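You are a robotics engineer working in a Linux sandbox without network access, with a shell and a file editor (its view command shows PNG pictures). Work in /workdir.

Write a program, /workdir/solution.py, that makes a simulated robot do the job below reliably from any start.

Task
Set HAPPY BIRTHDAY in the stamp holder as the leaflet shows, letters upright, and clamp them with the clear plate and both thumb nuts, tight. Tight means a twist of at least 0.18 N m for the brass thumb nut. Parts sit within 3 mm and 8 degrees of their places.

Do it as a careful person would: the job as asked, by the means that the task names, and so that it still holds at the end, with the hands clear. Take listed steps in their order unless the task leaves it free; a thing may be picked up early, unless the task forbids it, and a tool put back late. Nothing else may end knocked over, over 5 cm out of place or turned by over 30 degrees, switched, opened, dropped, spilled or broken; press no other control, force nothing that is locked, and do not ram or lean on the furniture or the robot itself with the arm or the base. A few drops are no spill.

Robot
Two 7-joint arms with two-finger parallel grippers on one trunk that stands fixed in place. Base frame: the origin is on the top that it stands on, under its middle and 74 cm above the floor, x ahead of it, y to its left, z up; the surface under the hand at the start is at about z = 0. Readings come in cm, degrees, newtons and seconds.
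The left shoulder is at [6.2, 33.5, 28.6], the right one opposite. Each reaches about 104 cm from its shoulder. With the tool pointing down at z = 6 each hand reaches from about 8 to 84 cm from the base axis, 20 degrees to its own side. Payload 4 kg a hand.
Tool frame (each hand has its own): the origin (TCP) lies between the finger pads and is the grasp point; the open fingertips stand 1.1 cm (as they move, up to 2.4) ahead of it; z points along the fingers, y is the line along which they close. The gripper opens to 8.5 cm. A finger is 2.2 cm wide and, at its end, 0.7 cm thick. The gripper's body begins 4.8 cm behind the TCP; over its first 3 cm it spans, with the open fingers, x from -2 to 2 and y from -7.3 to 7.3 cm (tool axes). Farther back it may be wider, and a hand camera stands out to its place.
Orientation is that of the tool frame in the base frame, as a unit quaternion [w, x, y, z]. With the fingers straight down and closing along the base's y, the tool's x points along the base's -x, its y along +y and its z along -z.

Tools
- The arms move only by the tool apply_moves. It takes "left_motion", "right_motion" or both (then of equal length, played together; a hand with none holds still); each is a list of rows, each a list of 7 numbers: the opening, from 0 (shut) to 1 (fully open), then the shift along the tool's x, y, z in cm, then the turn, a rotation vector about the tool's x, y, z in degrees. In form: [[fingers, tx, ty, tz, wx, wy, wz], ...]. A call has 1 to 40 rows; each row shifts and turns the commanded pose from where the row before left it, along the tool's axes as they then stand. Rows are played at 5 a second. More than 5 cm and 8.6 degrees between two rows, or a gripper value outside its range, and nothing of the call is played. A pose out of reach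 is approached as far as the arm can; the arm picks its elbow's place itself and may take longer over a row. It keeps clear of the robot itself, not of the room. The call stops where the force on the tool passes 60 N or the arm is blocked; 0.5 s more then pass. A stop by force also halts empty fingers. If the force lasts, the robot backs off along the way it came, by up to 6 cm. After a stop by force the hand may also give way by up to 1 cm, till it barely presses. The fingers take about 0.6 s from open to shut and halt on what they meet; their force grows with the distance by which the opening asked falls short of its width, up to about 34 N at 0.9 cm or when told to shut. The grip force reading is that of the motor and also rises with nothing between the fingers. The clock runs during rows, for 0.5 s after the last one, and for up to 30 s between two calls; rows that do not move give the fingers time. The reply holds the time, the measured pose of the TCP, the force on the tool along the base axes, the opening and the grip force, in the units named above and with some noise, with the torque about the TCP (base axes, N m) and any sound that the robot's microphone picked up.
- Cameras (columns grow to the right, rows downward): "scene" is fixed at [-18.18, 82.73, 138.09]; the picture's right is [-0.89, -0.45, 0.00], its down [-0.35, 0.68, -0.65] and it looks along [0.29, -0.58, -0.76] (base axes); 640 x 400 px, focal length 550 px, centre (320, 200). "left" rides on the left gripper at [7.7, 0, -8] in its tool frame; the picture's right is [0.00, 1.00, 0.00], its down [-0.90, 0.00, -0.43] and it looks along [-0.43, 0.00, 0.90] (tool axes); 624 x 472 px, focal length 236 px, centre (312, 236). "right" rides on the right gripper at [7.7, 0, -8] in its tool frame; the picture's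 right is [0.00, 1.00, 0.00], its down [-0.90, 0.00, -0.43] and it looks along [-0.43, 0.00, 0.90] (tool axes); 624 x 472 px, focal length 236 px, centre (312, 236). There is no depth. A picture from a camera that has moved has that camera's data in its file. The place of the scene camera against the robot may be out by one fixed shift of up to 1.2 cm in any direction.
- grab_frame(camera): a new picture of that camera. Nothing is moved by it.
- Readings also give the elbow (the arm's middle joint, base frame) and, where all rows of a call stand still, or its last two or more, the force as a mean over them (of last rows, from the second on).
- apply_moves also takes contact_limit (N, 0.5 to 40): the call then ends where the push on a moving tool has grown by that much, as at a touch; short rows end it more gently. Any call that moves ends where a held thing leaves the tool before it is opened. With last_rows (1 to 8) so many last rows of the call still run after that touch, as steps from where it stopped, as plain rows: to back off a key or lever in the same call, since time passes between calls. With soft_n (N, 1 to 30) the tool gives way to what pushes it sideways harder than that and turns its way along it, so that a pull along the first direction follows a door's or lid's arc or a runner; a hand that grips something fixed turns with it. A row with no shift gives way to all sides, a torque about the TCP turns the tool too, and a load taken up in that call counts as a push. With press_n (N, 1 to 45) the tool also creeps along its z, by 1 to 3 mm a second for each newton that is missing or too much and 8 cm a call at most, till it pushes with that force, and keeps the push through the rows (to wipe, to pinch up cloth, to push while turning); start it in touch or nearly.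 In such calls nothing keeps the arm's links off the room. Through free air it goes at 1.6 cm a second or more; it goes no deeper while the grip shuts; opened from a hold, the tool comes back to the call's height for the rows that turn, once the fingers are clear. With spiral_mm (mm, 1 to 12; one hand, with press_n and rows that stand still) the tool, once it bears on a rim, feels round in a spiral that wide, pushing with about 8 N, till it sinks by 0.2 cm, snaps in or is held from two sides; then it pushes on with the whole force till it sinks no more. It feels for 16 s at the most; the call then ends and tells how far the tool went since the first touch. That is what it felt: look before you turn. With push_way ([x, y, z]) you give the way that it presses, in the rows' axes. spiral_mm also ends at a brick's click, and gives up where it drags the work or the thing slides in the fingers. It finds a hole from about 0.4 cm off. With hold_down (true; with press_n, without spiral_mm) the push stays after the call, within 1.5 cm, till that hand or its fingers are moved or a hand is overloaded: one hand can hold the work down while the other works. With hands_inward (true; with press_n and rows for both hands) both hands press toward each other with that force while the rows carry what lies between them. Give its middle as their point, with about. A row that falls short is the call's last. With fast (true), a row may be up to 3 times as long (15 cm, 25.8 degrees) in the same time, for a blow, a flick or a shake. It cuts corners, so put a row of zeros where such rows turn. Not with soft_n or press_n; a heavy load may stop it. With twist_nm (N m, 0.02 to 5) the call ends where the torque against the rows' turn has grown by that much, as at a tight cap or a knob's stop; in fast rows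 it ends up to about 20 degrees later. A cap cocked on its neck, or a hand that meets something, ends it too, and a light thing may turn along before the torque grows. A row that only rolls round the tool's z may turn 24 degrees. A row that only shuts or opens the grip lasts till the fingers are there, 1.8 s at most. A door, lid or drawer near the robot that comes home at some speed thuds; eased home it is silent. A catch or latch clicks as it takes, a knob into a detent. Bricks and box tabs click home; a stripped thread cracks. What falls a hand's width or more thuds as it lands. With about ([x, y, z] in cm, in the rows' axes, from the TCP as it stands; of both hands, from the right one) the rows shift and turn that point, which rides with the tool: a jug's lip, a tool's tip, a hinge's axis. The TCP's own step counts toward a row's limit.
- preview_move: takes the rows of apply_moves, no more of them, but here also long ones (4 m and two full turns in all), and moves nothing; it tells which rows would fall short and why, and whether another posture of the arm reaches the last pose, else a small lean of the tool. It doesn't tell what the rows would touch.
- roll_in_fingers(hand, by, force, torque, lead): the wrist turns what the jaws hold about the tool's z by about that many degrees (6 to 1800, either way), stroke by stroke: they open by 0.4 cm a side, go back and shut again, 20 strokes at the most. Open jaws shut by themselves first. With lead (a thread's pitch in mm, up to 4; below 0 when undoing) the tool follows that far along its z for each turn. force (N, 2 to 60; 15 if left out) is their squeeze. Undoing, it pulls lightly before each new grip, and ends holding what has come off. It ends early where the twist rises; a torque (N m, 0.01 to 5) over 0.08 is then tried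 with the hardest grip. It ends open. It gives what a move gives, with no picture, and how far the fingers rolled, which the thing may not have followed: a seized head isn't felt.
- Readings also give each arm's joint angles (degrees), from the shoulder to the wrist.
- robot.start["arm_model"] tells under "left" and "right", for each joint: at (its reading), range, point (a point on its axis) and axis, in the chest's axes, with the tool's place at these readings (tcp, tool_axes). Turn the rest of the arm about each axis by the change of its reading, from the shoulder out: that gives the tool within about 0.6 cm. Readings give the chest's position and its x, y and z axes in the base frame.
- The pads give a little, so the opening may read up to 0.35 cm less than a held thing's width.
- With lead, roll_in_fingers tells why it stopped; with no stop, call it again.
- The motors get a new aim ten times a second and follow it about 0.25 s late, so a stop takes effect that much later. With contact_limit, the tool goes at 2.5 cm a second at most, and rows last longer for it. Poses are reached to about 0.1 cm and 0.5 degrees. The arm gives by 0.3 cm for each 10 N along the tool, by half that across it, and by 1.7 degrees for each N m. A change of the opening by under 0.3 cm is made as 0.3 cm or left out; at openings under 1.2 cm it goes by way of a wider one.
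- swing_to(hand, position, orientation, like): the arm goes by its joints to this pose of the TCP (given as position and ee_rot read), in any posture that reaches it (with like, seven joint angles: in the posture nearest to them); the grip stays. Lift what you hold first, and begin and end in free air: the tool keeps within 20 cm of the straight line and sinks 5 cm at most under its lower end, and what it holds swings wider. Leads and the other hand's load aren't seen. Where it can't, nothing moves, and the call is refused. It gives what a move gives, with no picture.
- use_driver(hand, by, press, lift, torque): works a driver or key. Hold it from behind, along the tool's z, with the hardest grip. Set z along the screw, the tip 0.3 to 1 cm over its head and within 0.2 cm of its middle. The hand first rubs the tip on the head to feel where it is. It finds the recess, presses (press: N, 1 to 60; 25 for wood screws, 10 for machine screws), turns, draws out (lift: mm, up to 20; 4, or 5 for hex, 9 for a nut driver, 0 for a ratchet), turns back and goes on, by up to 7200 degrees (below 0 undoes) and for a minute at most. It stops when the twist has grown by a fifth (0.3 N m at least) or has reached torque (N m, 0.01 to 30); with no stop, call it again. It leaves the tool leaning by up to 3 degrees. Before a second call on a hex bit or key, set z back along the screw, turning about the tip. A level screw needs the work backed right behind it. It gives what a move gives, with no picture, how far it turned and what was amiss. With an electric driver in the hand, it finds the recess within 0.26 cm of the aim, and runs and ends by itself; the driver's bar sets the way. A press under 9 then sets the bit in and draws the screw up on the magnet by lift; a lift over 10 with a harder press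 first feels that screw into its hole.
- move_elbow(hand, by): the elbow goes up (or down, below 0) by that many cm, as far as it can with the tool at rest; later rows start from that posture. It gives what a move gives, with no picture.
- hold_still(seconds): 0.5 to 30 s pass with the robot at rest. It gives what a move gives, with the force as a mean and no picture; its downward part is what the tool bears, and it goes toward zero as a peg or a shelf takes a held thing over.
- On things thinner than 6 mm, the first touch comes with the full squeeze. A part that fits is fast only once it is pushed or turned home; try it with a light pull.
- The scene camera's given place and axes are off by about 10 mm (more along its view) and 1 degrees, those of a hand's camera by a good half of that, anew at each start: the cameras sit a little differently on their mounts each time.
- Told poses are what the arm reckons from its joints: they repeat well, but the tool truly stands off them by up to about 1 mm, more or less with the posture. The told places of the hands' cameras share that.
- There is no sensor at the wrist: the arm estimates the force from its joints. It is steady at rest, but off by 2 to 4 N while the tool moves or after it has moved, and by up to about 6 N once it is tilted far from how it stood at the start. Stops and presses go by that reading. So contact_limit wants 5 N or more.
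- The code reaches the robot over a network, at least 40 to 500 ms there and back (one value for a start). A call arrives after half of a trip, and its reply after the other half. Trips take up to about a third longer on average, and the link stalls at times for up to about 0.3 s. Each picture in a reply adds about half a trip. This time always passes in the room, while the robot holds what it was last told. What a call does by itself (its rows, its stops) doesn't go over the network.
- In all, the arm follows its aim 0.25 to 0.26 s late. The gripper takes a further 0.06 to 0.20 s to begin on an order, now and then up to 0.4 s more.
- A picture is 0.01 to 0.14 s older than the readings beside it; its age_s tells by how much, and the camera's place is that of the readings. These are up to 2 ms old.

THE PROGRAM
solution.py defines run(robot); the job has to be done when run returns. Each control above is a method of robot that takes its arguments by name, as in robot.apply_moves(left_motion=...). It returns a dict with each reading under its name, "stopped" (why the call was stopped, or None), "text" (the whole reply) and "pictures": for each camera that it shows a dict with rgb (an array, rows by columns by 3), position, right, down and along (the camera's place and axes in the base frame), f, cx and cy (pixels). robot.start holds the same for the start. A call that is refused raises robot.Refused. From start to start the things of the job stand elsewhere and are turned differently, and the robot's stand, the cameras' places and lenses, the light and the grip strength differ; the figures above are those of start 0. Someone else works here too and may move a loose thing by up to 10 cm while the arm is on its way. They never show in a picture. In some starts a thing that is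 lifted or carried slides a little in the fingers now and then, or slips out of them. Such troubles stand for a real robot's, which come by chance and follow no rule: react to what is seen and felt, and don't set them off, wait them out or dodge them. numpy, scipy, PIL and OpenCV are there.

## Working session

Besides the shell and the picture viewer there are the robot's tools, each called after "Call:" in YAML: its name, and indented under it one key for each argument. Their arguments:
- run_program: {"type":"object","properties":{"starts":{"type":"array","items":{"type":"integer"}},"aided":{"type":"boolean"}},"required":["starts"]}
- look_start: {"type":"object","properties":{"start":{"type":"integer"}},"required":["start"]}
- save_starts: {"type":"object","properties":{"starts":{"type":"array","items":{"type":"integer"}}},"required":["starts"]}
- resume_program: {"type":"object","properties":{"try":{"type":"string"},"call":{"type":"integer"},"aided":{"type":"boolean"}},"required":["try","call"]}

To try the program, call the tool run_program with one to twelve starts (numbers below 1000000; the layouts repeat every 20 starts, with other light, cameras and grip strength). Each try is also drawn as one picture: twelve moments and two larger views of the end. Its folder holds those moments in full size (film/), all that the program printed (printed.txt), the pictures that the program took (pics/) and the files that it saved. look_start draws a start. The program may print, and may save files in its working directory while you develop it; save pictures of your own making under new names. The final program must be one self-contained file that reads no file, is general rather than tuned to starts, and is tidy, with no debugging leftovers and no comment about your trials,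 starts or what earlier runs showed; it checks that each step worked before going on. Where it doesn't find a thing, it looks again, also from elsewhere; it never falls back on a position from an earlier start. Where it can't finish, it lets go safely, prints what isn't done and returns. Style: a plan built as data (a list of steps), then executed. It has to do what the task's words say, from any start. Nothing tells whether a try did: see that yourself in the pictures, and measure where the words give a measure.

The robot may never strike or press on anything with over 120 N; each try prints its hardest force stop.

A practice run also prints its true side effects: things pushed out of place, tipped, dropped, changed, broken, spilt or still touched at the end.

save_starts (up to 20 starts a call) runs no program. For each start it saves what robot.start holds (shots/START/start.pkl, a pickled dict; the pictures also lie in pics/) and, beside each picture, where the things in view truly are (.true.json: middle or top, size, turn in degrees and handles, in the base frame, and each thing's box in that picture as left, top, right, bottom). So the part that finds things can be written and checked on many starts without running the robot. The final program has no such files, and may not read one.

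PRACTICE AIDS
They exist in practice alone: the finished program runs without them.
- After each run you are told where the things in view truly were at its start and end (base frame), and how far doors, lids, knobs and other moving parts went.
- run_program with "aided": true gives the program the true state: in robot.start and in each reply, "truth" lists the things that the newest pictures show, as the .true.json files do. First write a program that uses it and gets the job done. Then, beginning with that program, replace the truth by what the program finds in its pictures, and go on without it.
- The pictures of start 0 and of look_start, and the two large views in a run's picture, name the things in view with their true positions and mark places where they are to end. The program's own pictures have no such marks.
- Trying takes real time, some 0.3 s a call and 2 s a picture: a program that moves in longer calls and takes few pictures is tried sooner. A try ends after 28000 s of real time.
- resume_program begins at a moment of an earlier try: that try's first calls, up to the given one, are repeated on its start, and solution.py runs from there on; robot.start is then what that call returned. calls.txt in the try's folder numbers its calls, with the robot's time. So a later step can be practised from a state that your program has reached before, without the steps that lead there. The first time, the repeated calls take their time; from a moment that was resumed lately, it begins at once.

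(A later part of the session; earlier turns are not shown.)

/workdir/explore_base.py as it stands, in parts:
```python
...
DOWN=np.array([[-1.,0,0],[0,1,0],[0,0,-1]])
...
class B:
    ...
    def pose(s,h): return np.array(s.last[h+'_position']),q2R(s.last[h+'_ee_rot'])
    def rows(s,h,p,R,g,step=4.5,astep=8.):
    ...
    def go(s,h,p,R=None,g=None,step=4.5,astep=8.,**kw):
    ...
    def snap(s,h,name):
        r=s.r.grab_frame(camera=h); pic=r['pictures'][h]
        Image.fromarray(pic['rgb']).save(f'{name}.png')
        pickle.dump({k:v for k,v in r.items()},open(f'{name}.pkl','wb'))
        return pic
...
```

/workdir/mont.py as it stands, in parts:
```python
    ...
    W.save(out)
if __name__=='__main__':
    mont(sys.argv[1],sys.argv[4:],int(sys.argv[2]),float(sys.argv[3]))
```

View /tmp/a.png

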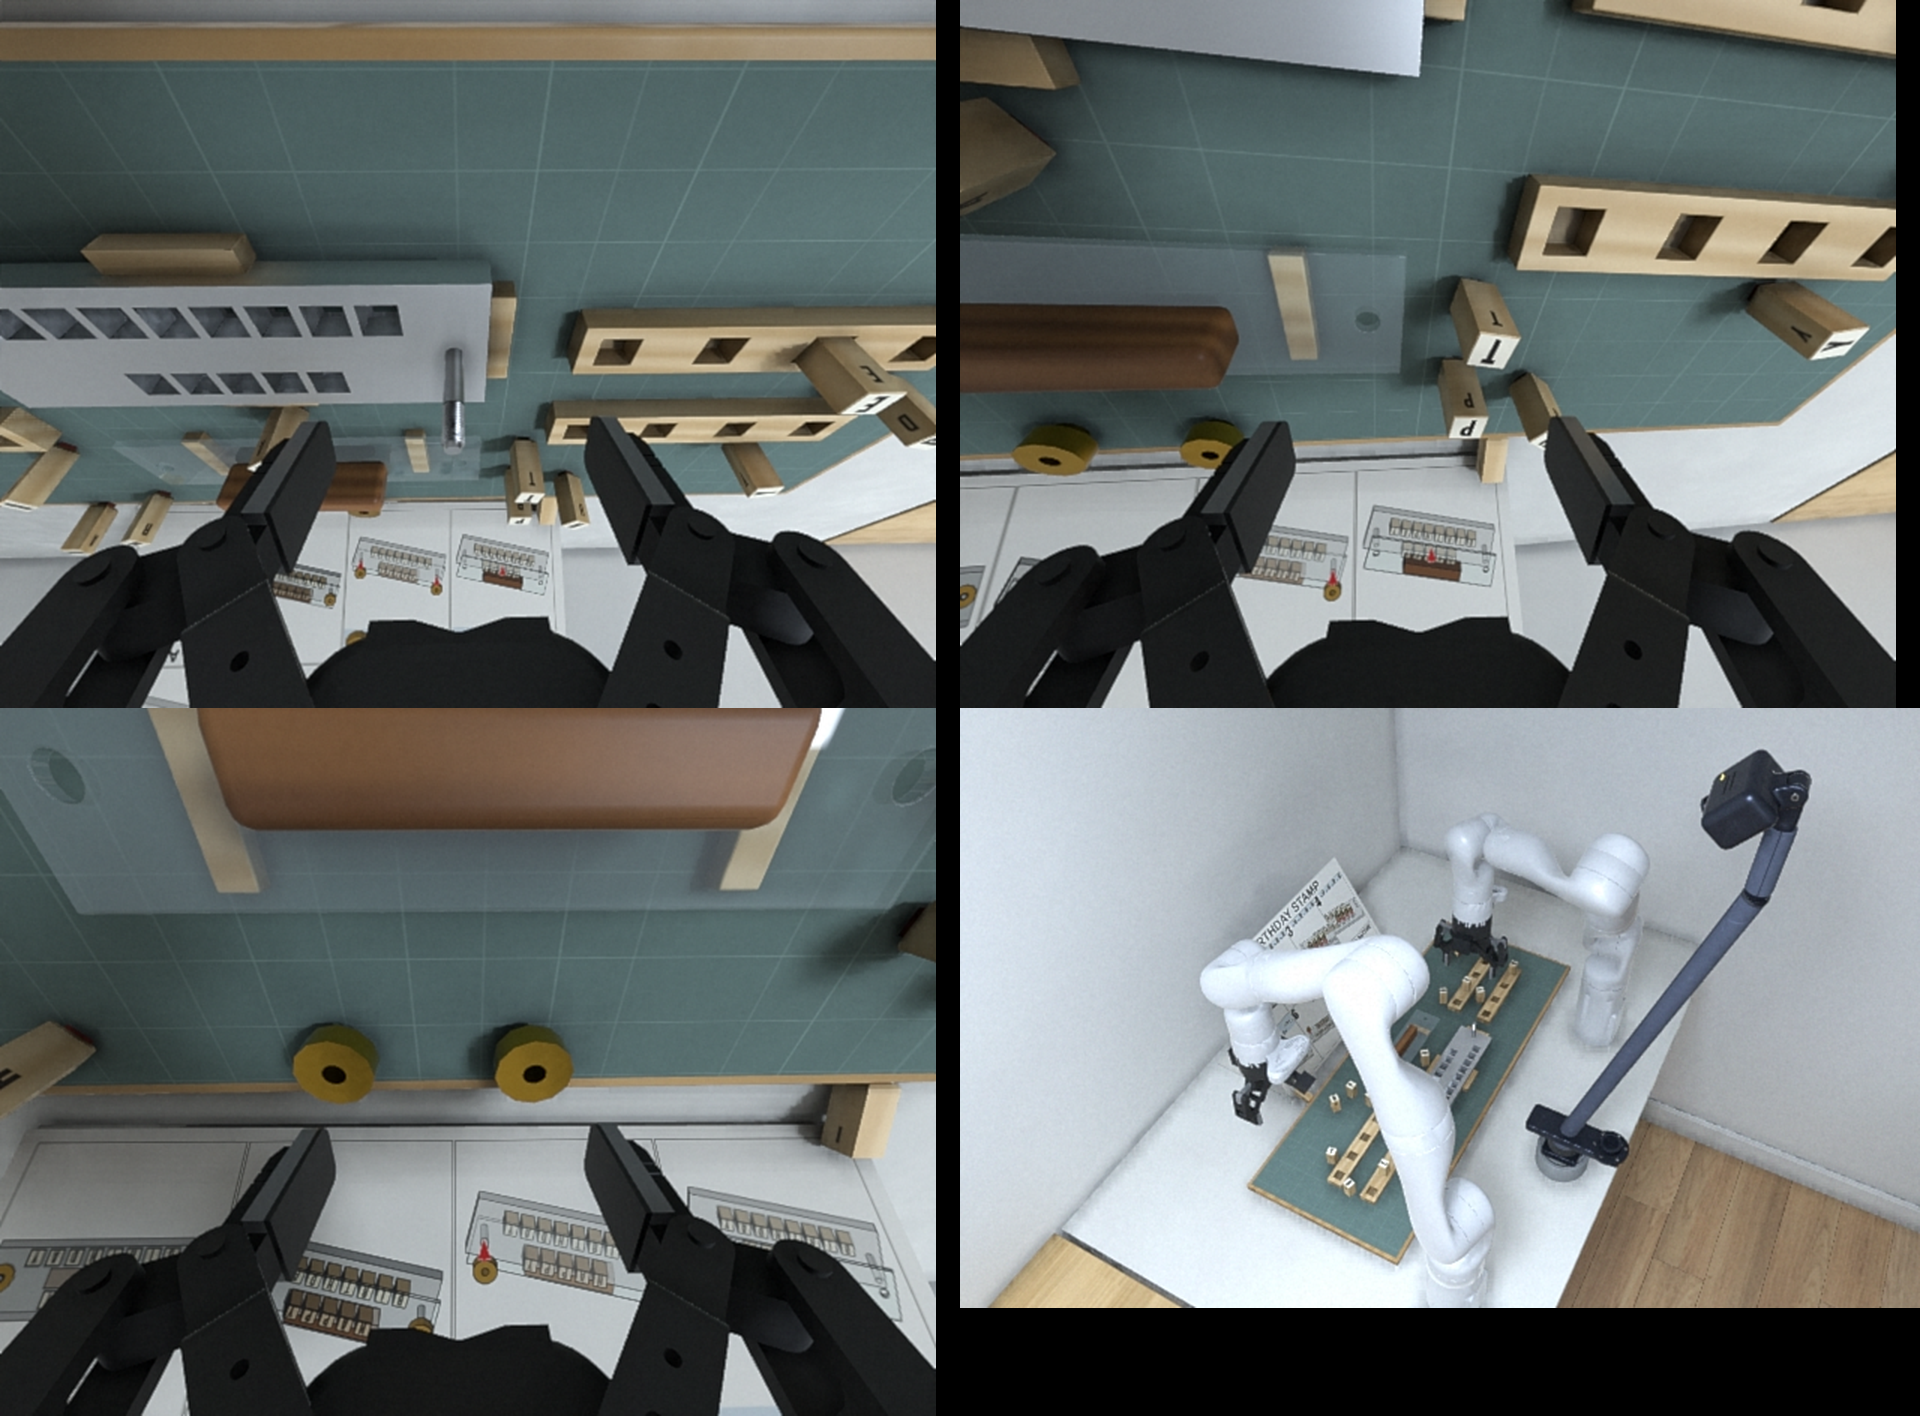

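```bash
cd /workdir; cat > vt.py <<'E'
import numpy as np, cv2, pickle
from scipy.spatial.transform import Rotation as Rot
from scipy.optimize import least_squares
from scipy.ndimage import map_coordinates
def rv(v): return Rot.from_rotvec(v).as_matrix()
def Rz(a): a=np.radians(a); return np.array([[np.cos(a),-np.sin(a),0],[np.sin(a),np.cos(a),0],[0,0,1]])
def q2R(q): return Rot.from_quat([q[1],q[2],q[3],q[0]]).as_matrix()
class V:
    def __init__(s,r,h):
        p=r['pictures'][h]; s.rgb=p['rgb']; s.f=p['f']; s.c=np.array([p['cx'],p['cy']])
        s.p0=np.array(p['position']); s.R0=Rot.from_matrix(np.c_[p['right'],p['down'],p['along']]).as_matrix()
        s.gray=s.rgb.astype(np.float32).mean(2); s.r=r; s.h=h; s.k=0
        s.set(np.zeros(6))
    def set(s,c): s.p=s.p0+s.R0@c[:3]; s.R=s.R0@rv(c[3:6])
    def proj(s,P):
        q=(np.asarray(P)-s.p)@s.R; u=q[...,:2]/q[...,2:]
        u=u*(1+s.k*(u**2).sum(-1,keepdims=True))
        return u*s.f+s.c-0.5
    def ray(s,uv):
        uv=np.asarray(uv,float); u=(uv+0.5-s.c)/s.f
        return np.concatenate([u,np.ones(u.shape[:-1]+(1,))],-1)@s.R.T
    def hit(s,uv,z):
        d=s.ray(uv); return s.p+d*((z-s.p[2])/d[...,2:])
def load(path,h): return V(pickle.load(open(path,'rb')),h)
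def search(img,uv,n,rad,sign=1):
    t=np.arange(-rad-1,rad+1.01,0.5); tg=np.c_[-n[:,1],n[:,0]]
    pr=0
    for k in(-1,0,1):
        q=uv[:,None]+n[:,None]*t[None,:,None]+k*tg[:,None]
        pr=pr+map_coordinates(img,[q[...,1],q[...,0]],order=1,mode='nearest')/3
    g=(pr[:,2:]-pr[:,:-2]); g=g*sign if sign else abs(g)
    i=g[:,1:-1].argmax(1)+1; a=np.arange(len(uv))
    l,m,r=g[a,i-1],g[a,i],g[a,i+1]
    d=t[i+1]+0.5*np.clip(0.5*(l-r)/np.minimum(l-2*m+r,-1e-6),-1,1)
    return d,m
def draw(v,segs,scale=2,col=(255,0,0),im=None):
    if im is None: im=cv2.resize(v.rgb,None,fx=scale,fy=scale,interpolation=cv2.INTER_CUBIC)
    for a,b in segs:
        q=(v.proj(np.array([a,b]))+0.5)*scale-0.5
        if abs(q).max()<1e4: cv2.line(im,tuple((q[0]*16).astype(int)),tuple((q[1]*16).astype(int)),col,1,cv2.LINE_AA,4)
    return im
def save(n,im): cv2.imwrite(n,im[...,::-1])
E
cat > cal1.py <<'E'
from vt import *
vs=[load(f'runs/004_start0/calL{k}.pkl','left') for k in range(10)]
for v in vs[:4]:
    T=q2R(v.r['left_ee_rot']); print((T.T@(v.p0-v.r['left_position'])).round(3),(T.T@v.R0).round(4).T.tolist())
def model(g):
    L,W,pitch,r1,r2,rim=g
    P=[];N=[]
    def rect(cx,cy,hx,hy,sg,nx,ny):
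        for s in(-1,1):
            for t in np.linspace(-1,1,ny+2)[1:-1]: P.append([cx+s*hx,cy+t*hy,0]);N.append([-s*sg,0,0])
            for t in np.linspace(-1,1,nx+2)[1:-1]: P.append([cx+t*hx,cy+s*hy,0]);N.append([0,-s*sg,0])
    rect(0,0,W/2,L/2,1,10,30)
    for i in range(5): rect(r1,(2-i)*pitch,rim/2,rim/2,-1,3,3)
    for i in range(8): rect(r2,(3.5-i)*pitch,rim/2,rim/2,-1,3,3)
    return np.array(P),np.array(N,float)
x=np.r_[np.zeros(6),27,-7,3,0,22.4,7.3,2.0,1.9,-1.9,1.7,0,0,0,np.zeros(60)]
def setup(x):
    for i,v in enumerate(vs):
        v.f=235.5+x[16]; v.k=x[17]; v.set(x[:6]); e=x[19+6*i:25+6*i]; v.p=v.p+e[:3]; v.R=rv(e[3:])@v.R
    P,N=model(x[10:16]); R=Rz(x[9]); return P@R.T+x[6:9],N@R.T
for it,rad in enumerate([8,6,4,3,2,2,2,2]):
    P,N=setup(x); obs=[]
    for v in vs:
        uv=v.proj(P); n=v.proj(P+0.01*N)-uv
        T=np.cross(N,[0,0,1]); tg=v.proj(P+0.01*T)-uv; tg/=np.linalg.norm(tg,axis=1)[:,None]
        n-=tg*(n*tg).sum(1)[:,None]; n/=np.linalg.norm(n,axis=1)[:,None]
        d,m=search(v.gray,uv,n,rad)
        ok=(m>8)&(uv[:,0]>5)&(uv[:,0]<618)&(uv[:,1]>5)&((uv[:,1]<270)|((abs(uv[:,0]-308)<80)&(uv[:,1]<400)))
        obs.append((ok,(uv+n*d[:,None])[ok],n[ok]))
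    def res(x):
        P,N=setup(x)
        r=[((v.proj(P[ok])-q)*n).sum(1)-x[18] for v,(ok,q,n) in zip(vs,obs)]
        e=x[19:].reshape(-1,6)
        w=1 if it>3 else 30
        pri=[(e[:,:3]/0.03*.3*w).ravel(),(e[:,3:]/0.001*.3*w).ravel()]
        if it<3: pri+=[(x[10:19]-[22.4,7.3,2.0,1.9,-1.9,1.7,0,0,0])*[10,10,100,10,10,100,10,1000,100]]
        return np.concatenate(r+pri)
    s=least_squares(res,x,loss='soft_l1' if it<3 else 'cauchy',f_scale=0.5,x_scale='jac',max_nfev=15); x=s.x
    print(it,np.median(abs(s.fun)).round(3),x[:3].round(3),np.degrees(x[3:6]).round(2),x[6:19].round(3))
print((x[19:].reshape(-1,6)*[1,1,1,57,57,57]).round(3))
P,N=setup(x)
ims=[]
for v in vs[:4]:
    im=cv2.resize(v.rgb,None,fx=1.5,fy=1.5)
    for q in (v.proj(P)+.5)*1.5-.5: cv2.circle(im,tuple((q*16).astype(int)),12,(255,0,0),-1,cv2.LINE_AA,4)
    ims.append(im[:520])
save('/tmp/a.png',np.vstack([np.hstack(ims[:2]),np.hstack(ims[2:])]))
np.save('cal004.npy',x)
E
time python3 cal1.py
```

```text
Traceback (most recent call last):
  File "/workdir/cal1.py", line 4, in <module>
    T=q2R(v.r['left_ee_rot']); print((T.T@(v.p0-v.r['left_position'])).round(3),(T.T@v.R0).round(4).T.tolist())
          ~~~^^^^^^^^^^^^^^^
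KeyError: 'left_ee_rot'

real	0m1.152s
user	0m0.830s
sys	0m0.216s
```

View /tmp/a.png

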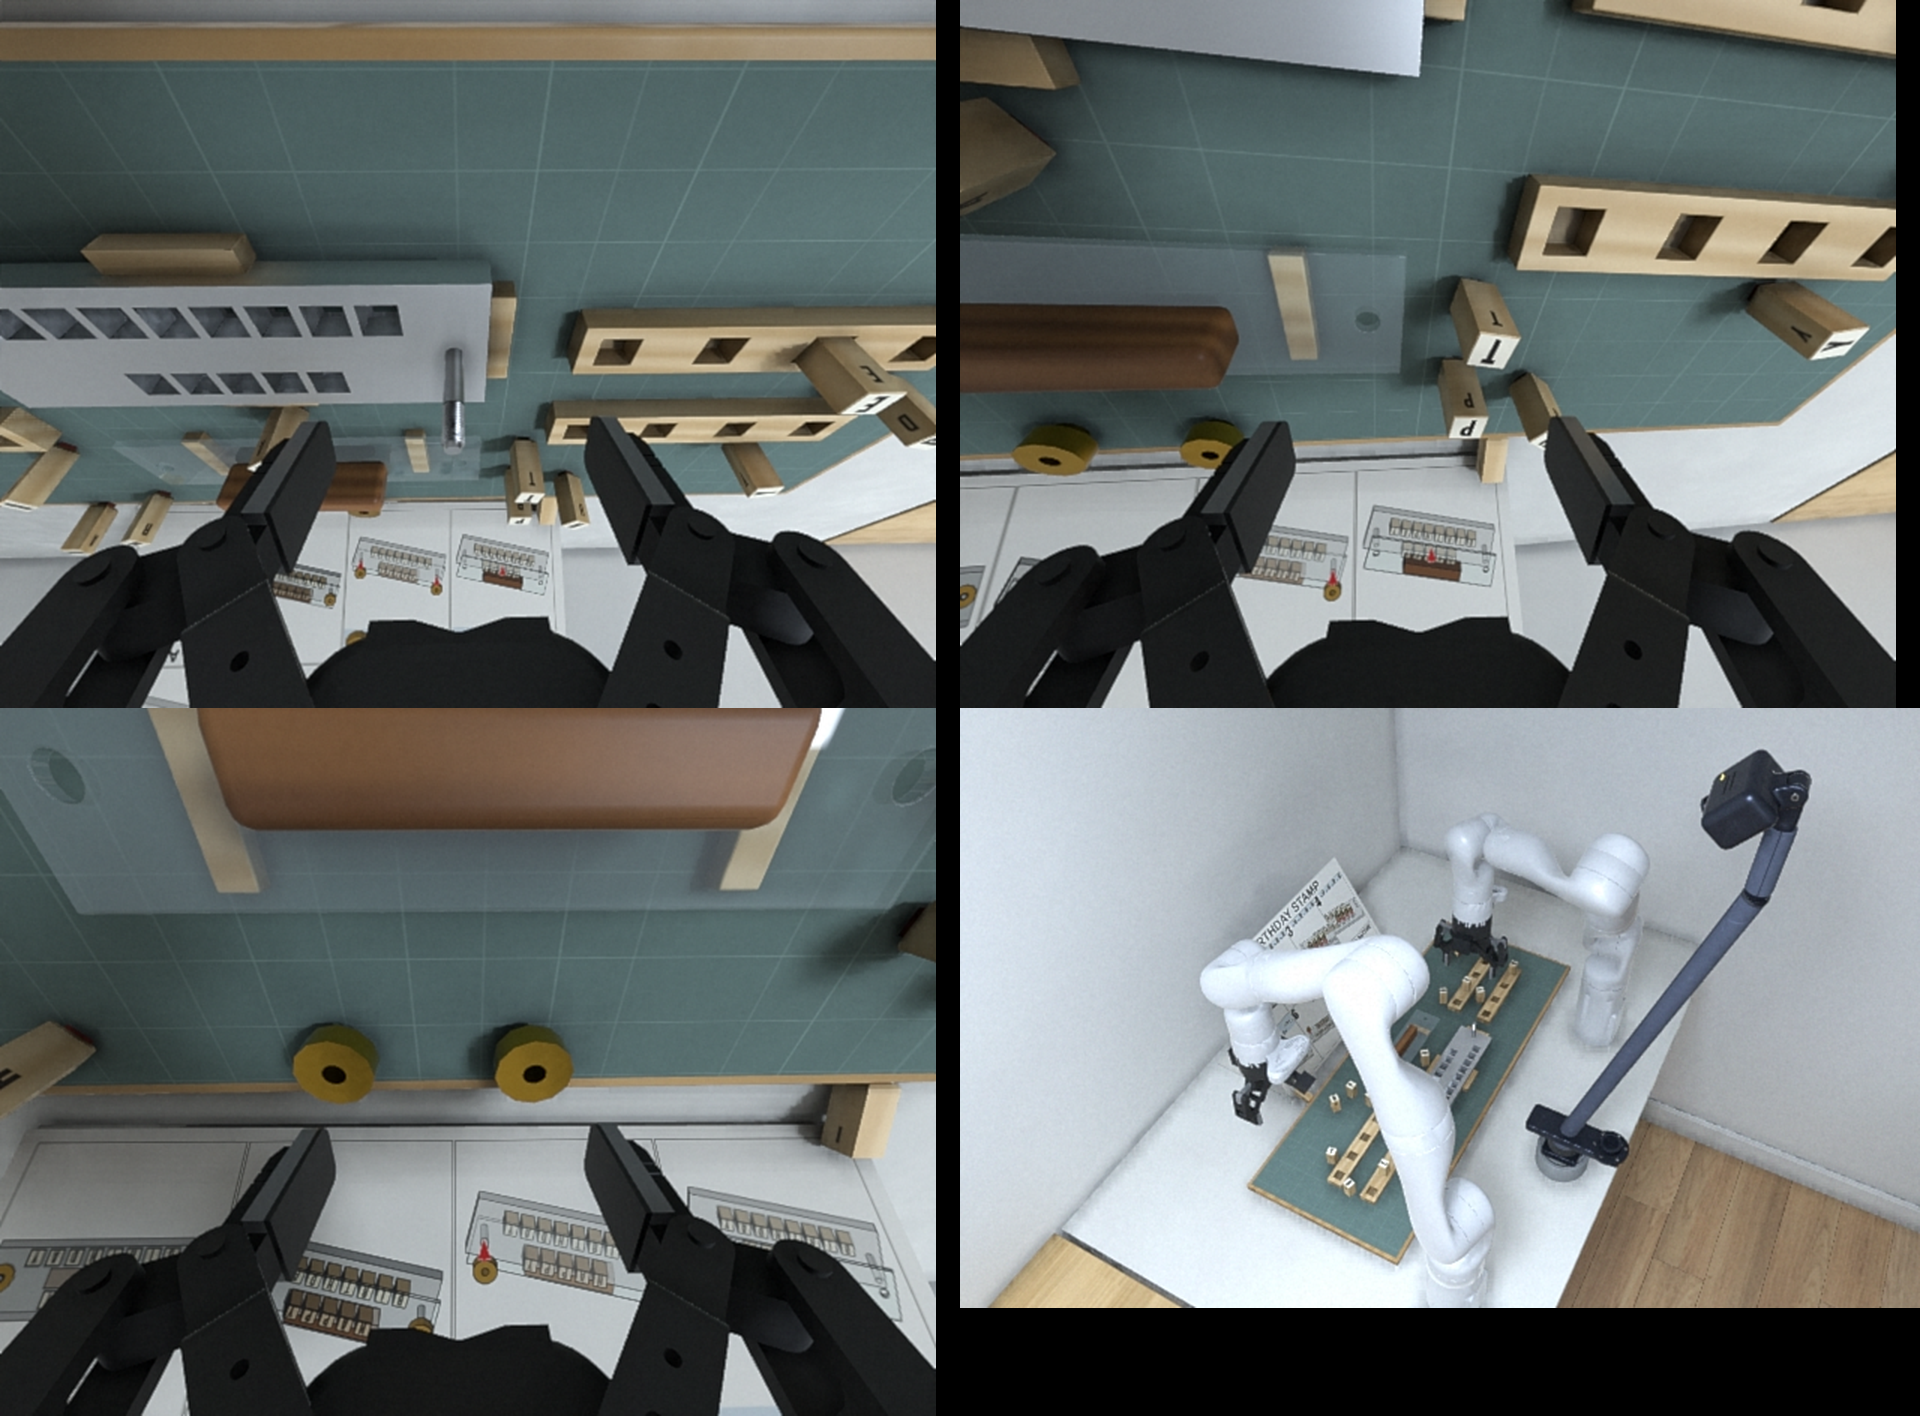

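```bash
cd /workdir; python3 -c "
from vt import *
print(pickle.load(open('runs/004_start0/calL0.pkl','rb'))['text'])
A=[];B=[]
for s in range(20):
    r=pickle.load(open(f'shots/{s}/start.pkl','rb'))
    for h in ['left','right']:
        v=V(r,h);T=q2R(r[h+'_ee_rot']);A.append(T.T@(v.p0-r[h+'_position']));B.append(T.T@v.R0)
print(np.mean(A,0),np.std(A,0));print(np.mean(B,0).T, np.degrees(np.arctan2(np.mean(B,0)[0,2],np.mean(B,0)[2,2])))
"; sed -i '3,4d' cal1.py; time python3 cal1.py
```

```text
taken
[ 7.69062793e+00  1.72306337e-03 -7.97415839e+00] [0.04807333 0.0345333  0.0806752 ]
[[ 1.84537916e-04  9.99999012e-01 -1.74532553e-04]
 [-9.02889190e-01  9.16005532e-05 -4.29871116e-01]
 [-4.29871124e-01  2.37163846e-04  9.02889181e-01]] -25.45940812590867
0 0.211 [ 0.174  0.05  -0.311] [-0.41  0.71  0.7 ] [ 2.6959e+01 -6.9940e+00  3.1560e+00  6.7000e-02  2.2476e+01  7.2580e+00
  2.0040e+00  1.8970e+00 -1.9090e+00  1.5630e+00  6.0000e-03  0.0000e+00
  6.6000e-02]
1 0.208 [ 0.137  0.077 -0.327] [-0.35  0.83  0.74] [ 2.6955e+01 -6.9860e+00  3.1660e+00  5.8000e-02  2.2487e+01  7.2630e+00
  2.0020e+00  1.8940e+00 -1.9130e+00  1.5350e+00  1.2000e-02  0.0000e+00
  3.0000e-03]
2 0.196 [ 0.144  0.053 -0.305] [-0.39  0.81  0.75] [ 2.6955e+01 -6.9910e+00  3.1570e+00  4.4000e-02  2.2466e+01  7.2580e+00
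  2.0020e+00  1.8950e+00 -1.9110e+00  1.5450e+00  1.2000e-02  0.0000e+00
  3.0000e-03]
3 0.161 [ 0.144  0.017 -0.25 ] [-0.46  0.81  0.74] [ 2.6951e+01 -7.0010e+00  3.1300e+00  5.4000e-02  2.2340e+01  7.1710e+00
  2.0000e+00  1.8930e+00 -1.9050e+00  1.6320e+00 -9.3000e-02  4.0000e-03
  4.2900e-01]
4 0.148 [ 0.152  0.062 -0.299] [-0.39  0.78  0.92] [ 2.6962e+01 -7.0180e+00  3.1930e+00 -1.4100e-01  2.2306e+01  7.1660e+00
  1.9970e+00  1.8900e+00 -1.8990e+00  1.6230e+00  2.0700e-01  5.0000e-03
  3.7800e-01]
5 0.157 [ 0.155  0.06  -0.301] [-0.4   0.77  0.93] [ 2.6962e+01 -7.0190e+00  3.1930e+00 -1.4900e-01  2.2305e+01  7.1660e+00
  1.9970e+00  1.8910e+00 -1.8990e+00  1.6230e+00  2.2800e-01  5.0000e-03
  3.7900e-01]
6 0.157 [ 0.155  0.061 -0.3  ] [-0.4   0.77  0.93] [ 2.6962e+01 -7.0190e+00  3.1940e+00 -1.5000e-01  2.2304e+01  7.1650e+00
  1.9970e+00  1.8910e+00 -1.8990e+00  1.6230e+00  2.1400e-01  5.0000e-03
  3.7900e-01]
7 0.157 [ 0.155  0.061 -0.3  ] [-0.4   0.77  0.93] [ 2.6962e+01 -7.0190e+00  3.1940e+00 -1.5000e-01  2.2303e+01  7.1650e+00
  1.9970e+00  1.8910e+00 -1.8990e+00  1.6230e+00  2.2000e-01  5.0000e-03
  3.7900e-01]
[[-0.036 -0.017 -0.005 -0.041  0.001 -0.022]
 [ 0.016  0.003  0.022 -0.041 -0.003 -0.022]
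 [ 0.003 -0.003  0.007 -0.035 -0.02   0.004]
 [-0.003 -0.01   0.003 -0.053 -0.022  0.006]
 [-0.009  0.002 -0.028  0.023  0.015  0.007]
 [ 0.002  0.022 -0.005 -0.061 -0.025 -0.009]
 [-0.001  0.015  0.    -0.048  0.017  0.021]
 [-0.012 -0.01   0.018 -0.001 -0.007  0.002]
 [ 0.014  0.001 -0.018 -0.048 -0.01   0.026]
 [ 0.018 -0.001  0.003 -0.063 -0.01  -0.004]]
real	0m7.106s
user	0m12.269s
sys	0m0.093s
```

```bash
cd /workdir; python3 -c "
from vt import *
x=np.load('cal004.npy')
v=load('runs/003_start0/top3.pkl','left'); v.set(x[:6])
a=cv2.resize(v.rgb[65:125,205:405],None,fx=8,fy=8,interpolation=cv2.INTER_CUBIC)
v=load('runs/004_start0/side0.pkl','left')
b=cv2.resize(v.rgb[190:310,130:330],None,fx=8,fy=8,interpolation=cv2.INTER_CUBIC)
im=np.vstack([a,b]); im=(255*(im/255.)**.7).astype(np.uint8)
save('/tmp/a.png',cv2.resize(im,None,fx=.75,fy=.75))
"
```

```text
(no output)
```

View /tmp/a.png

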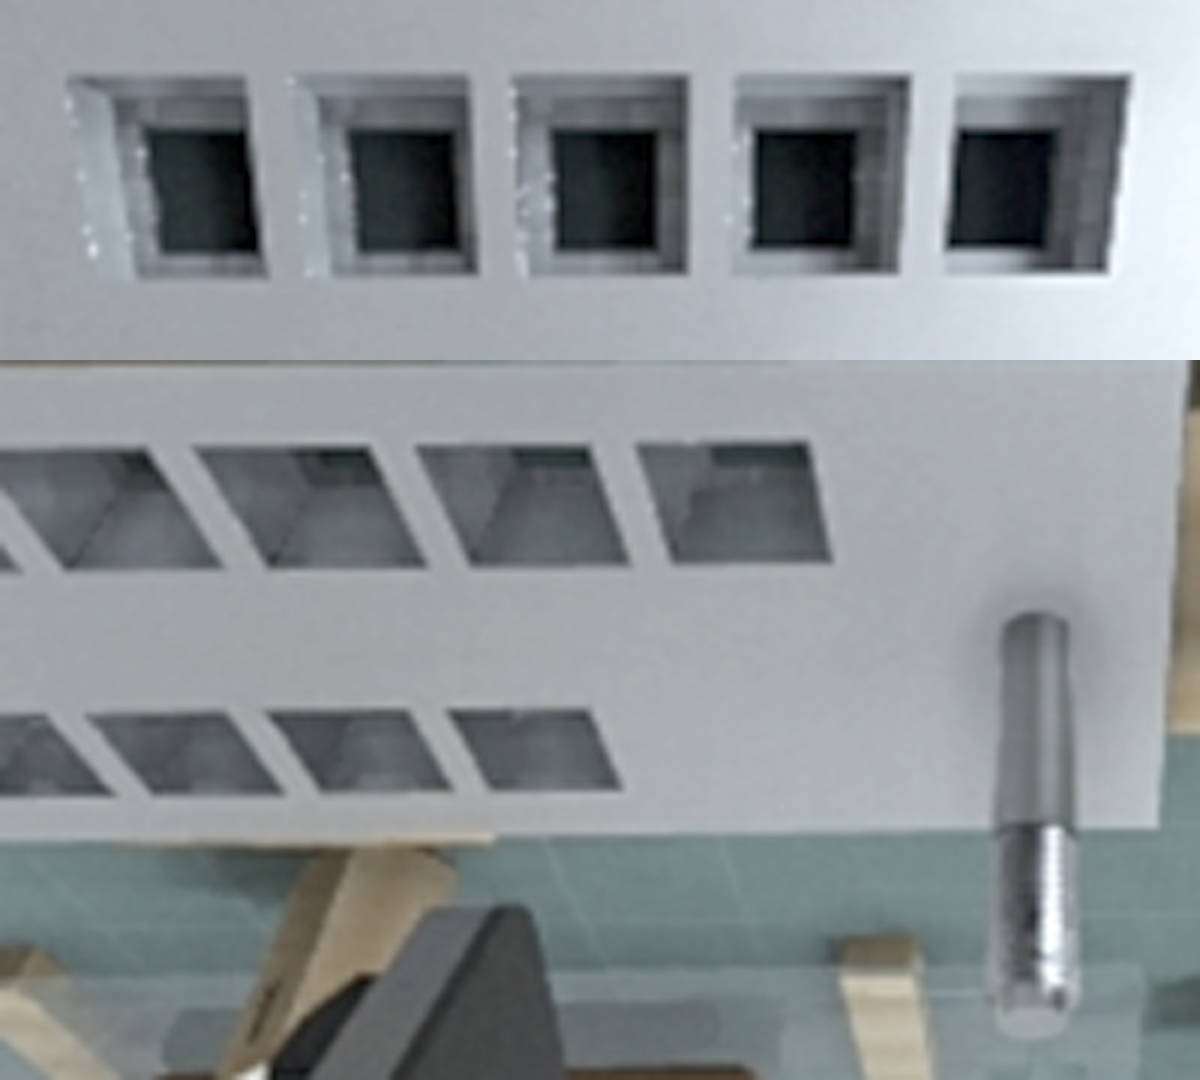

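```bash
cd /workdir; cat > meas.py <<'E'
from vt import *
x=np.load('cal004.npy')
vs=[load(f'runs/004_start0/calL{k}.pkl','left') for k in range(10)]+[load(f'runs/004_start0/side{k}.pkl','left') for k in range(3)]+[load(f'runs/003_start0/top{k}.pkl','left') for k in range(8)]
for v in vs: v.set(x[:6]); v.col=v.rgb.astype(np.float32)
def rect(c,hx,hy,n=8):
    P=[];N=[];T=[]
    for s in(-1,1):
        for t in np.linspace(-.8,.8,n):
            P.append([s*hx,t*hy,0]);N.append([-s,0,0]);P.append([t*hx,s*hy,0]);N.append([0,-s,0])
    return np.array(P)+c,np.array(N,float)
def circ(c,r,n=24):
    a=np.arange(n)*2*np.pi/n; N=-np.c_[np.cos(a),np.sin(a),0*a]
    return c-N*r,N
def fit(name,model,x,chan,sign=1,rads=(5,3,2,2),thr=5,maxd=30):
    x=np.array(x,float)
    for rad in rads:
        P,N=model(x);obs=[]
        for v in vs:
            if np.linalg.norm(P.mean(0)-v.p)>maxd or ((P-v.p)@v.R)[:,2].min()<3: continue
            uv=v.proj(P); n=v.proj(P+0.01*N)-uv
            T=np.cross(N,[0,0,1]); tg=v.proj(P+0.01*T)-uv; tg/=np.linalg.norm(tg,axis=1)[:,None]
            n-=tg*(n*tg).sum(1)[:,None]; n/=np.linalg.norm(n,axis=1)[:,None]
            d,m=search(v.col@np.array(chan,np.float32),uv,n,rad,sign)
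            ok=(m>thr)&(uv[:,0]>5)&(uv[:,0]<618)&(uv[:,1]>5)&((uv[:,1]<270)|((abs(uv[:,0]-308)<80)&(uv[:,1]<400)))
            obs.append((v,ok,(uv+n*d[:,None])[ok],n[ok]))
        def res(x):
            P,N=model(x); return np.concatenate([((v.proj(P[ok])-q)*n).sum(1) for v,ok,q,n in obs])
        s=least_squares(res,x,loss='cauchy',f_scale=.5);x=s.x
    print(name,x.round(2),len(s.fun),np.median(abs(s.fun)).round(2)); return x
G=[.33,.33,.33]
if __name__=='__main__':
    R=lambda x:rect(x[:3],x[3],x[4]); C=lambda x:circ(x[:3],x[3])
    fit('plate',R,[38.5,-7,2.8,2.9,11.2],[0,0,1],thr=3)
    fit('handle',R,[38.5,-7,5.6,.9,5],[1,0,-1])
    for y in(-17,3): fit('hole',C,[38.5,y,2.7,.5],[0,0,1],-1,thr=2,maxd=22)
    for y in(-16.9,2.9): fit('stud',C,[27,y,7.7,.35],G,0,rads=(3,2,2))
    for c in([46.8,-5.3],[46.7,-12.4]):
        fit('nut',C,c+[3.2,1.4],[1,0,-1]); fit('nuthole',C,c+[3.2,.35],[1,0,0],-1)
    for c in([29,16.5],[34.5,16.5],[29,-30.5],[34.5,-30.5]): pass
    fit('peg',lambda x:(lambda P,N:(P@Rz(x[4]).T+x[:3],N@Rz(x[4]).T))(*rect(0,x[3],x[3],4)),[33.1,-6.7,5.5,.7,-52],[0,0,1])
    fit('peg',lambda x:(lambda P,N:(P@Rz(x[4]).T+x[:3],N@Rz(x[4]).T))(*rect(0,x[3],x[3],4)),[42.1,7,5.5,.7,-93],[0,0,1])
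    def ortho(v,z,x0,x1,y0,y1,s):
        X,Y=np.meshgrid(np.arange(x1,x0,-1/s),np.arange(y1,y0,-1/s),indexing='ij')
        uv=v.proj(np.stack([X,Y,0*X+z],-1)).astype(np.float32)
        im=cv2.remap(v.rgb,uv,None,cv2.INTER_CUBIC)
        for a in range(int(x0)+1,int(x1)):
            if a%5==0: cv2.line(im,(0,int((x1-a)*s)),(9999,int((x1-a)*s)),(255,0,0)); cv2.putText(im,str(a),(2,int((x1-a)*s)),0,.5,(255,255,0))
        for a in range(int(y0)+1,int(y1)):
            if a%5==0: cv2.line(im,(int((y1-a)*s),0),(int((y1-a)*s),9999),(255,0,0)); cv2.putText(im,str(a),(int((y1-a)*s),12),0,.5,(255,255,0))
        return im
    save('/tmp/a.png',np.vstack([ortho(vs[13],1.5,12,54,-50,36,18),ortho(vs[13],2.7,22,40,-50,36,18)]))
E
python3 meas.py
```

```text
plate [38.44 -7.01  2.71  2.9  11.21] 303 0.35
handle [38.45 -6.99  5.3   0.86  4.95] 311 0.38
hole [ 38.42 -16.81   2.71   0.49] 109 0.29
hole [38.46  2.81  2.74  0.49] 171 0.3
stud [ 26.93 -16.79   7.56   0.33] 288 0.55
stud [26.97  2.82  7.59  0.31] 306 0.3
nut [46.75 -5.33  3.14  1.37] 164 0.26
nuthole [46.76 -5.33  3.15  0.39] 168 0.29
nut [ 46.63 -12.44   3.13   1.37] 133 0.23
nuthole [ 46.64 -12.44   3.16   0.39] 137 0.24
peg [ 33.06  -6.72   5.41   0.74 -52.46] 226 0.18
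peg [ 42.07   6.99   5.43   0.73 -92.51] 100 0.33
```

View /tmp/a.png

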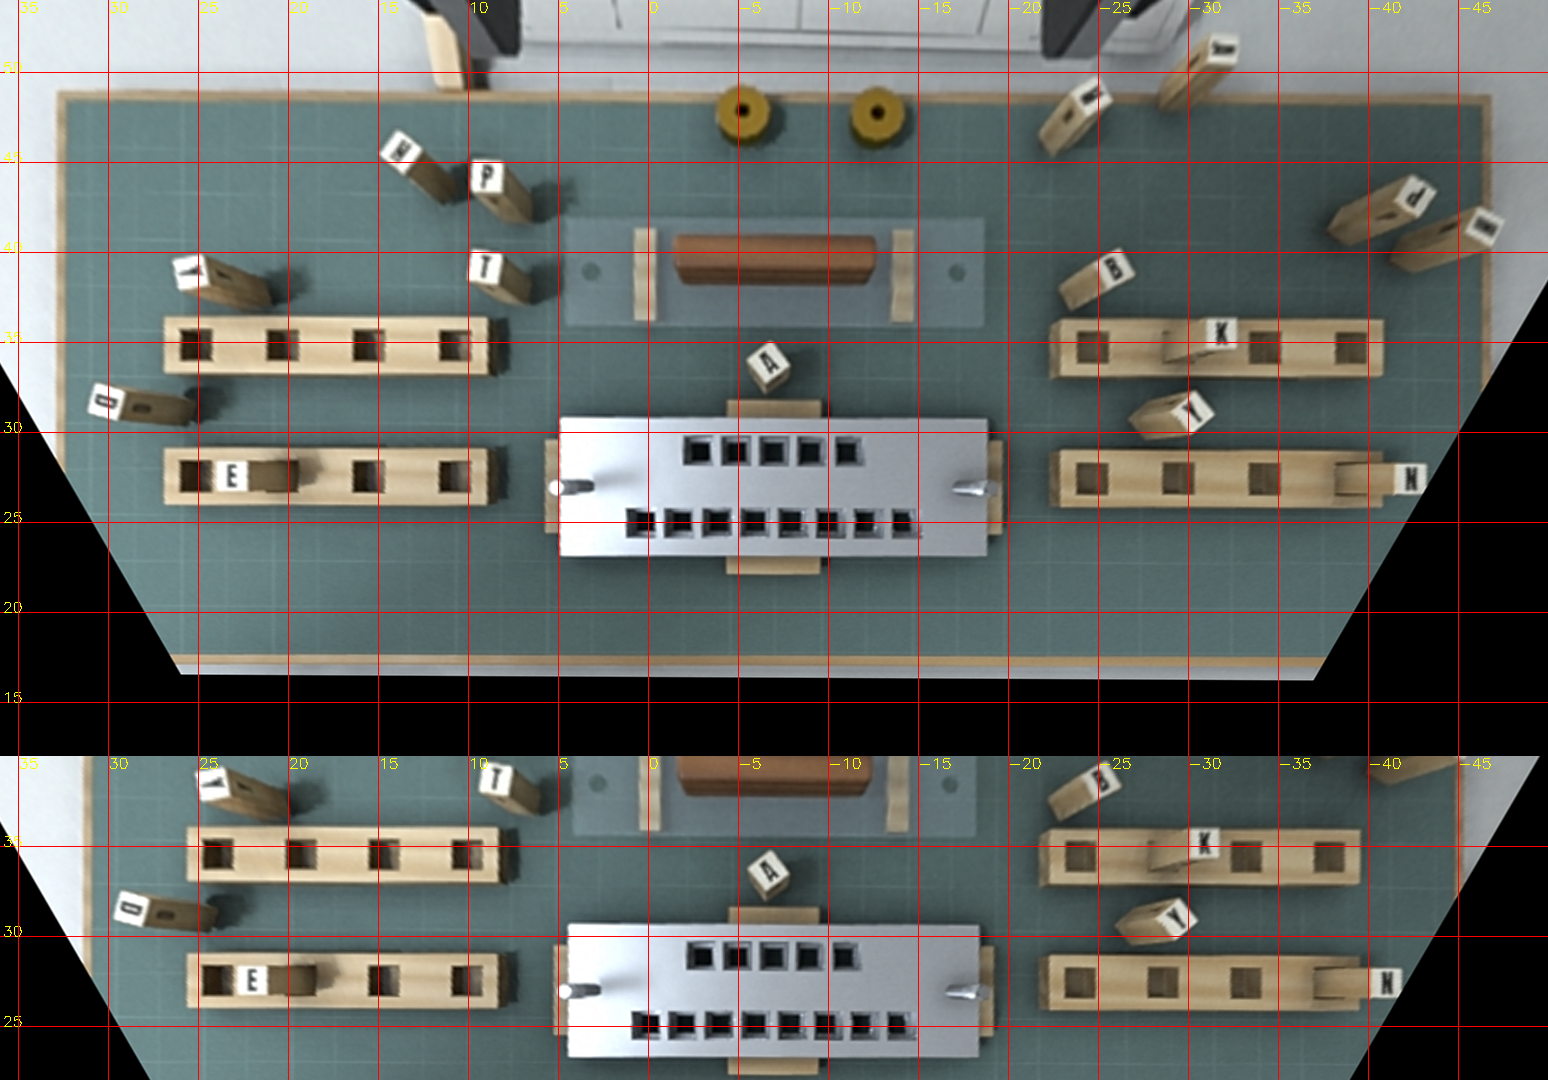

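```bash
cd /workdir
cat explore_base.py > solution.py; cat >> solution.py <<'E'
def P(b,h,tag):
    p,R=b.pose(h); rv=Rot.from_matrix(R@b.cmd[h][1].T).as_rotvec(degrees=True)
    print(tag,'dp',(p-b.cmd[h][0]).round(2),'dr',rv.round(2),'F',b.last[h+'_ft_force'],'gap',b.last[h+'_finger_gap'],b.last[h+'_gripper_force'],'t',b.last['t'],b.last['stopped'])
def run(robot):
    b=B(robot); h='left'
    b.go('right',[35,-50,30],DOWN)
    R=Rz(90-3)@DOWN
    b.go(h,[42.1,7,15],R); P(b,h,'arrive')
    for i in range(4):
        b.last=robot.apply_moves(left_motion=[[1,0,0,0,0,0,0]]); P(b,h,'zero')
    b.last=robot.hold_still(seconds=2); P(b,h,'hold')
    pic=b.snap(h,'p0'); p,RR=b.pose(h); print('cam off',RR.T@(pic['position']-p))
    for d in([.03,0,0],[.03,0,0],[.03,0,0],[-.03,0,0],[-.03,0,0],[-.03,0,0],[0,.05,0],[0,.05,0],[0,-.05,0],[0,-.05,0],[.2,0,0],[-.2,0,0],[0,0,.2],[0,0,-.2]):
        p=b.cmd[h][0]+d; rows=b.rows(h,p,R,1); b.cmd[h]=(p,R)
        b.last=robot.apply_moves(left_motion=rows); P(b,h,str(d)+str(b.last['left_position']))
    b.go(h,[42.1,7,10],R,g=0.3); b.snap(h,'p1')
    b.go(h,[42.1,7,6.2],R,step=1); b.snap(h,'p2')
    b.go(h,[42.1,7,6.2],R,g=0); P(b,h,'closed'); b.snap(h,'p3')
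    b.go(h,[42.1,7,13],R); P(b,h,'lift');b.snap(h,'p4')
    R=Rz(90)@DOWN
    b.go(h,[28.9,-7,13],R); b.snap(h,'p5')
    b.go(h,[28.9,-7,8.6],R,step=1.5); P(b,h,'above'); pic=b.snap(h,'p6');p,RR=b.pose(h); print('cam off',RR.T@(pic['position']-p))
    b.go(h,[28.9,-7,6.0],R,step=.2,contact_limit=6); P(b,h,'in'); print(b.last['text'][-300:]); b.snap(h,'p7')
    print([t for t in b.last['truth'] if 'p peg' in t['name'] or 'holder' in t['name']])
E
```

```text
(no output)
```

Call:
run_program:
  starts: [0]
  aided: true

```text
start 0: the program ran to its end; ended at 36 s after 36 calls; force stops 0; side effects: ls p2 is still touched; picture: runs/005_start0/film.png
truly, at the start (base frame, cm): letter h peg middle [43.3, 11.2, 3.5], turned 52.0 degrees; letter a peg middle [48.4, -28.8, 3.5], turned 177.0 degrees; letter p peg middle [42.1, 7.0, 3.5], turned -93.0 degrees; letter p peg middle [41.3, -38.2, 3.5], turned 57.0 degrees; letter y peg middle [37.4, 21.4, 3.5], turned -169.0 degrees; letter b peg middle [37.7, -23.5, 3.5], turned -60.0 degrees; letter i peg middle [51.0, 11.1, 1.3], turned -1.0 degrees; letter r peg middle [46.1, -22.4, 3.5], turned 33.0 degrees; letter t peg middle [37.7, 7.1, 3.5], turned -100.0 degrees; letter h peg middle [39.8, -41.6, 3.5], turned 153.0 degrees; letter d peg middle [31.1, 25.5, 3.5], turned 164.0 degrees; letter a peg middle [33.1, -6.7, 3.5], turned -52.0 degrees; letter y peg middle [30.7, -27.4, 3.5], turned -50.0 degrees; clamp plate middle [38.5, -7.0, 4.0], turned -90.0 degrees; brass thumb nut middle [46.8, -5.3, 2.4], turned -175.0 degrees; brass thumb nut middle [46.7, -12.4, 2.4], turned -154.0 degrees
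truly, at the end (base frame, cm): letter h peg middle [43.3, 11.2, 3.5], turned 52.0 degrees; letter a peg middle [48.4, -28.8, 3.5], turned 177.0 degrees; letter p peg middle [28.9, -7.0, 3.6], turned -90.0 degrees; letter p peg middle [41.3, -38.2, 3.5], turned 57.0 degrees; letter y peg middle [37.4, 21.4, 3.5], turned -169.0 degrees; letter b peg middle [37.7, -23.5, 3.5], turned -60.0 degrees; letter i peg middle [51.0, 11.1, 1.3], turned -1.0 degrees; letter r peg middle [46.1, -22.4, 3.5], turned 33.0 degrees; letter t peg middle [37.7, 7.1, 3.5], turned -100.0 degrees; letter h peg middle [39.8, -41.6, 3.5], turned 153.0 degrees; letter d peg middle [31.1, 25.5, 3.5], turned 164.0 degrees; letter a peg middle [33.1, -6.7, 3.5], turned -52.0 degrees; letter y peg middle [30.7, -27.4, 3.5], turned -50.0 degrees; clamp plate middle [38.5, -7.0, 4.0], turned -90.0 degrees; brass thumb nut middle [46.8, -5.3, 2.4], turned -175.0 degrees; brass thumb nut middle [46.7, -12.4, 2.4], turned -154.0 degrees
.6, 1.4] gap 8.53 0.1 t 20.5 None
[0, 0, 0.2][42.13, 6.97, 15.21] dp [ 0.03 -0.03  0.01] dr [-0.07  0.25 -0.08] F [1.5, -0.6, 1.1] gap 8.53 0.1 t 21.3 None
[0, 0, -0.2][42.14, 7.0, 14.95] dp [ 0.04  0.   -0.05] dr [-0.07  0.25 -0.08] F [2.1, -1.8, 0.8] gap 8.53 0.0 t 22.1 None
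left go [42.1  7.  10. ] at [42.08  6.96 10.  ] err 0.04 0.00 stop None F [1.4, -0.4, 0.3] gap 2.56 pics [] t 23.6
left go [42.1  7.   6.2] at [42.1   7.    6.18] err 0.02 0.16 stop None F [1.2, -0.7, 0.5] gap 2.56 pics [] t 25.3
left go [42.1  7.   6.2] at [42.1   6.99  6.21] err 0.01 0.00 stop None F [1.5, -0.8, 0.8] gap 1.47 pics [] t 26.8
closed dp [ 0.   -0.01  0.01] dr [0. 0. 0.] F [1.5, -0.8, 0.8] gap 1.47 33.2 t 26.8 None
left go [42.1  7.  13. ] at [42.17  6.98 13.06] err 0.09 0.00 stop None F [0.1, -1.0, 0.4] gap 1.47 pics [] t 28.3
lift dp [ 0.07 -0.02  0.06] dr [0. 0. 0.] F [0.1, -1.0, 0.4] gap 1.47 33.9 t 28.3 None
left go [28.9 -7.  13. ] at [28.83 -7.04 13.03] err 0.09 0.30 stop None F [1.4, 0.4, -1.3] gap 1.47 pics [] t 30.2
left go [28.9 -7.   8.6] at [28.87 -7.02  8.59] err 0.04 0.30 stop None F [1.4, -0.8, 0.6] gap 1.47 pics [] t 31.6
above dp [-0.03 -0.02 -0.01] dr [-0.24  0.08  0.16] F [1.4, -0.8, 0.6] gap 1.47 33.7 t 31.6 None
cam off [ 7.70404246e+00  3.08025868e-03 -7.99740084e+00]
left go [28.9 -7.   6. ] at [28.85 -7.05  6.36] err 0.37 0.30 stop stopped in row 13 (left hand): the force on the tool changed by as much as was asked; the commanded pose now lies on the row's line, as far along as the tool got F [1.4, -2.1, 2.1] gap 1.47 pics [] t 35.4
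in dp [0. 0. 0.] dr [0. 0. 0.] F [1.4, -2.1, 2.1] gap 1.47 33.7 t 35.4 stopped in row 13 (left hand): the force on the tool changed by as much as was asked; the commanded pose now lies on the row's line, as far along as the tool got
bout the tool's z of: [200.0, -260.0]
chest position: [0.01, -0.01, 28.57]
chest axes: [[1.0, 0.0, 0.0], [0.0, 1.0, 0.0], [0.0, 0.0, 1.0]]
stopped in row 13 (left hand): the force on the tool changed by as much as was asked; the commanded pose now lies on the row's line, as far along as the tool got
[{'name': 'letter p peg', 'centre': [28.9, -7.0, 3.6], 'size': [1.5, 1.5, 4.0], 'yaw': -90.0, 'tilt': 1, 'foot_top_z': [1.7, 5.6]}, {'name': 'letter p peg', 'centre': [41.3, -38.2, 3.5], 'size': [1.5, 1.5, 4.0], 'yaw': 57.0, 'tilt': 0, 'foot_top_z': [1.5, 5.5]}, {'name': 'stamp holder', 'centre': [27.0, -7.0, 4.6], 'size': [22.4, 7.2, 6.1], 'yaw': -90.0, 'tilt': 0, 'foot_top_z': [1.5, 7.6]}]
```

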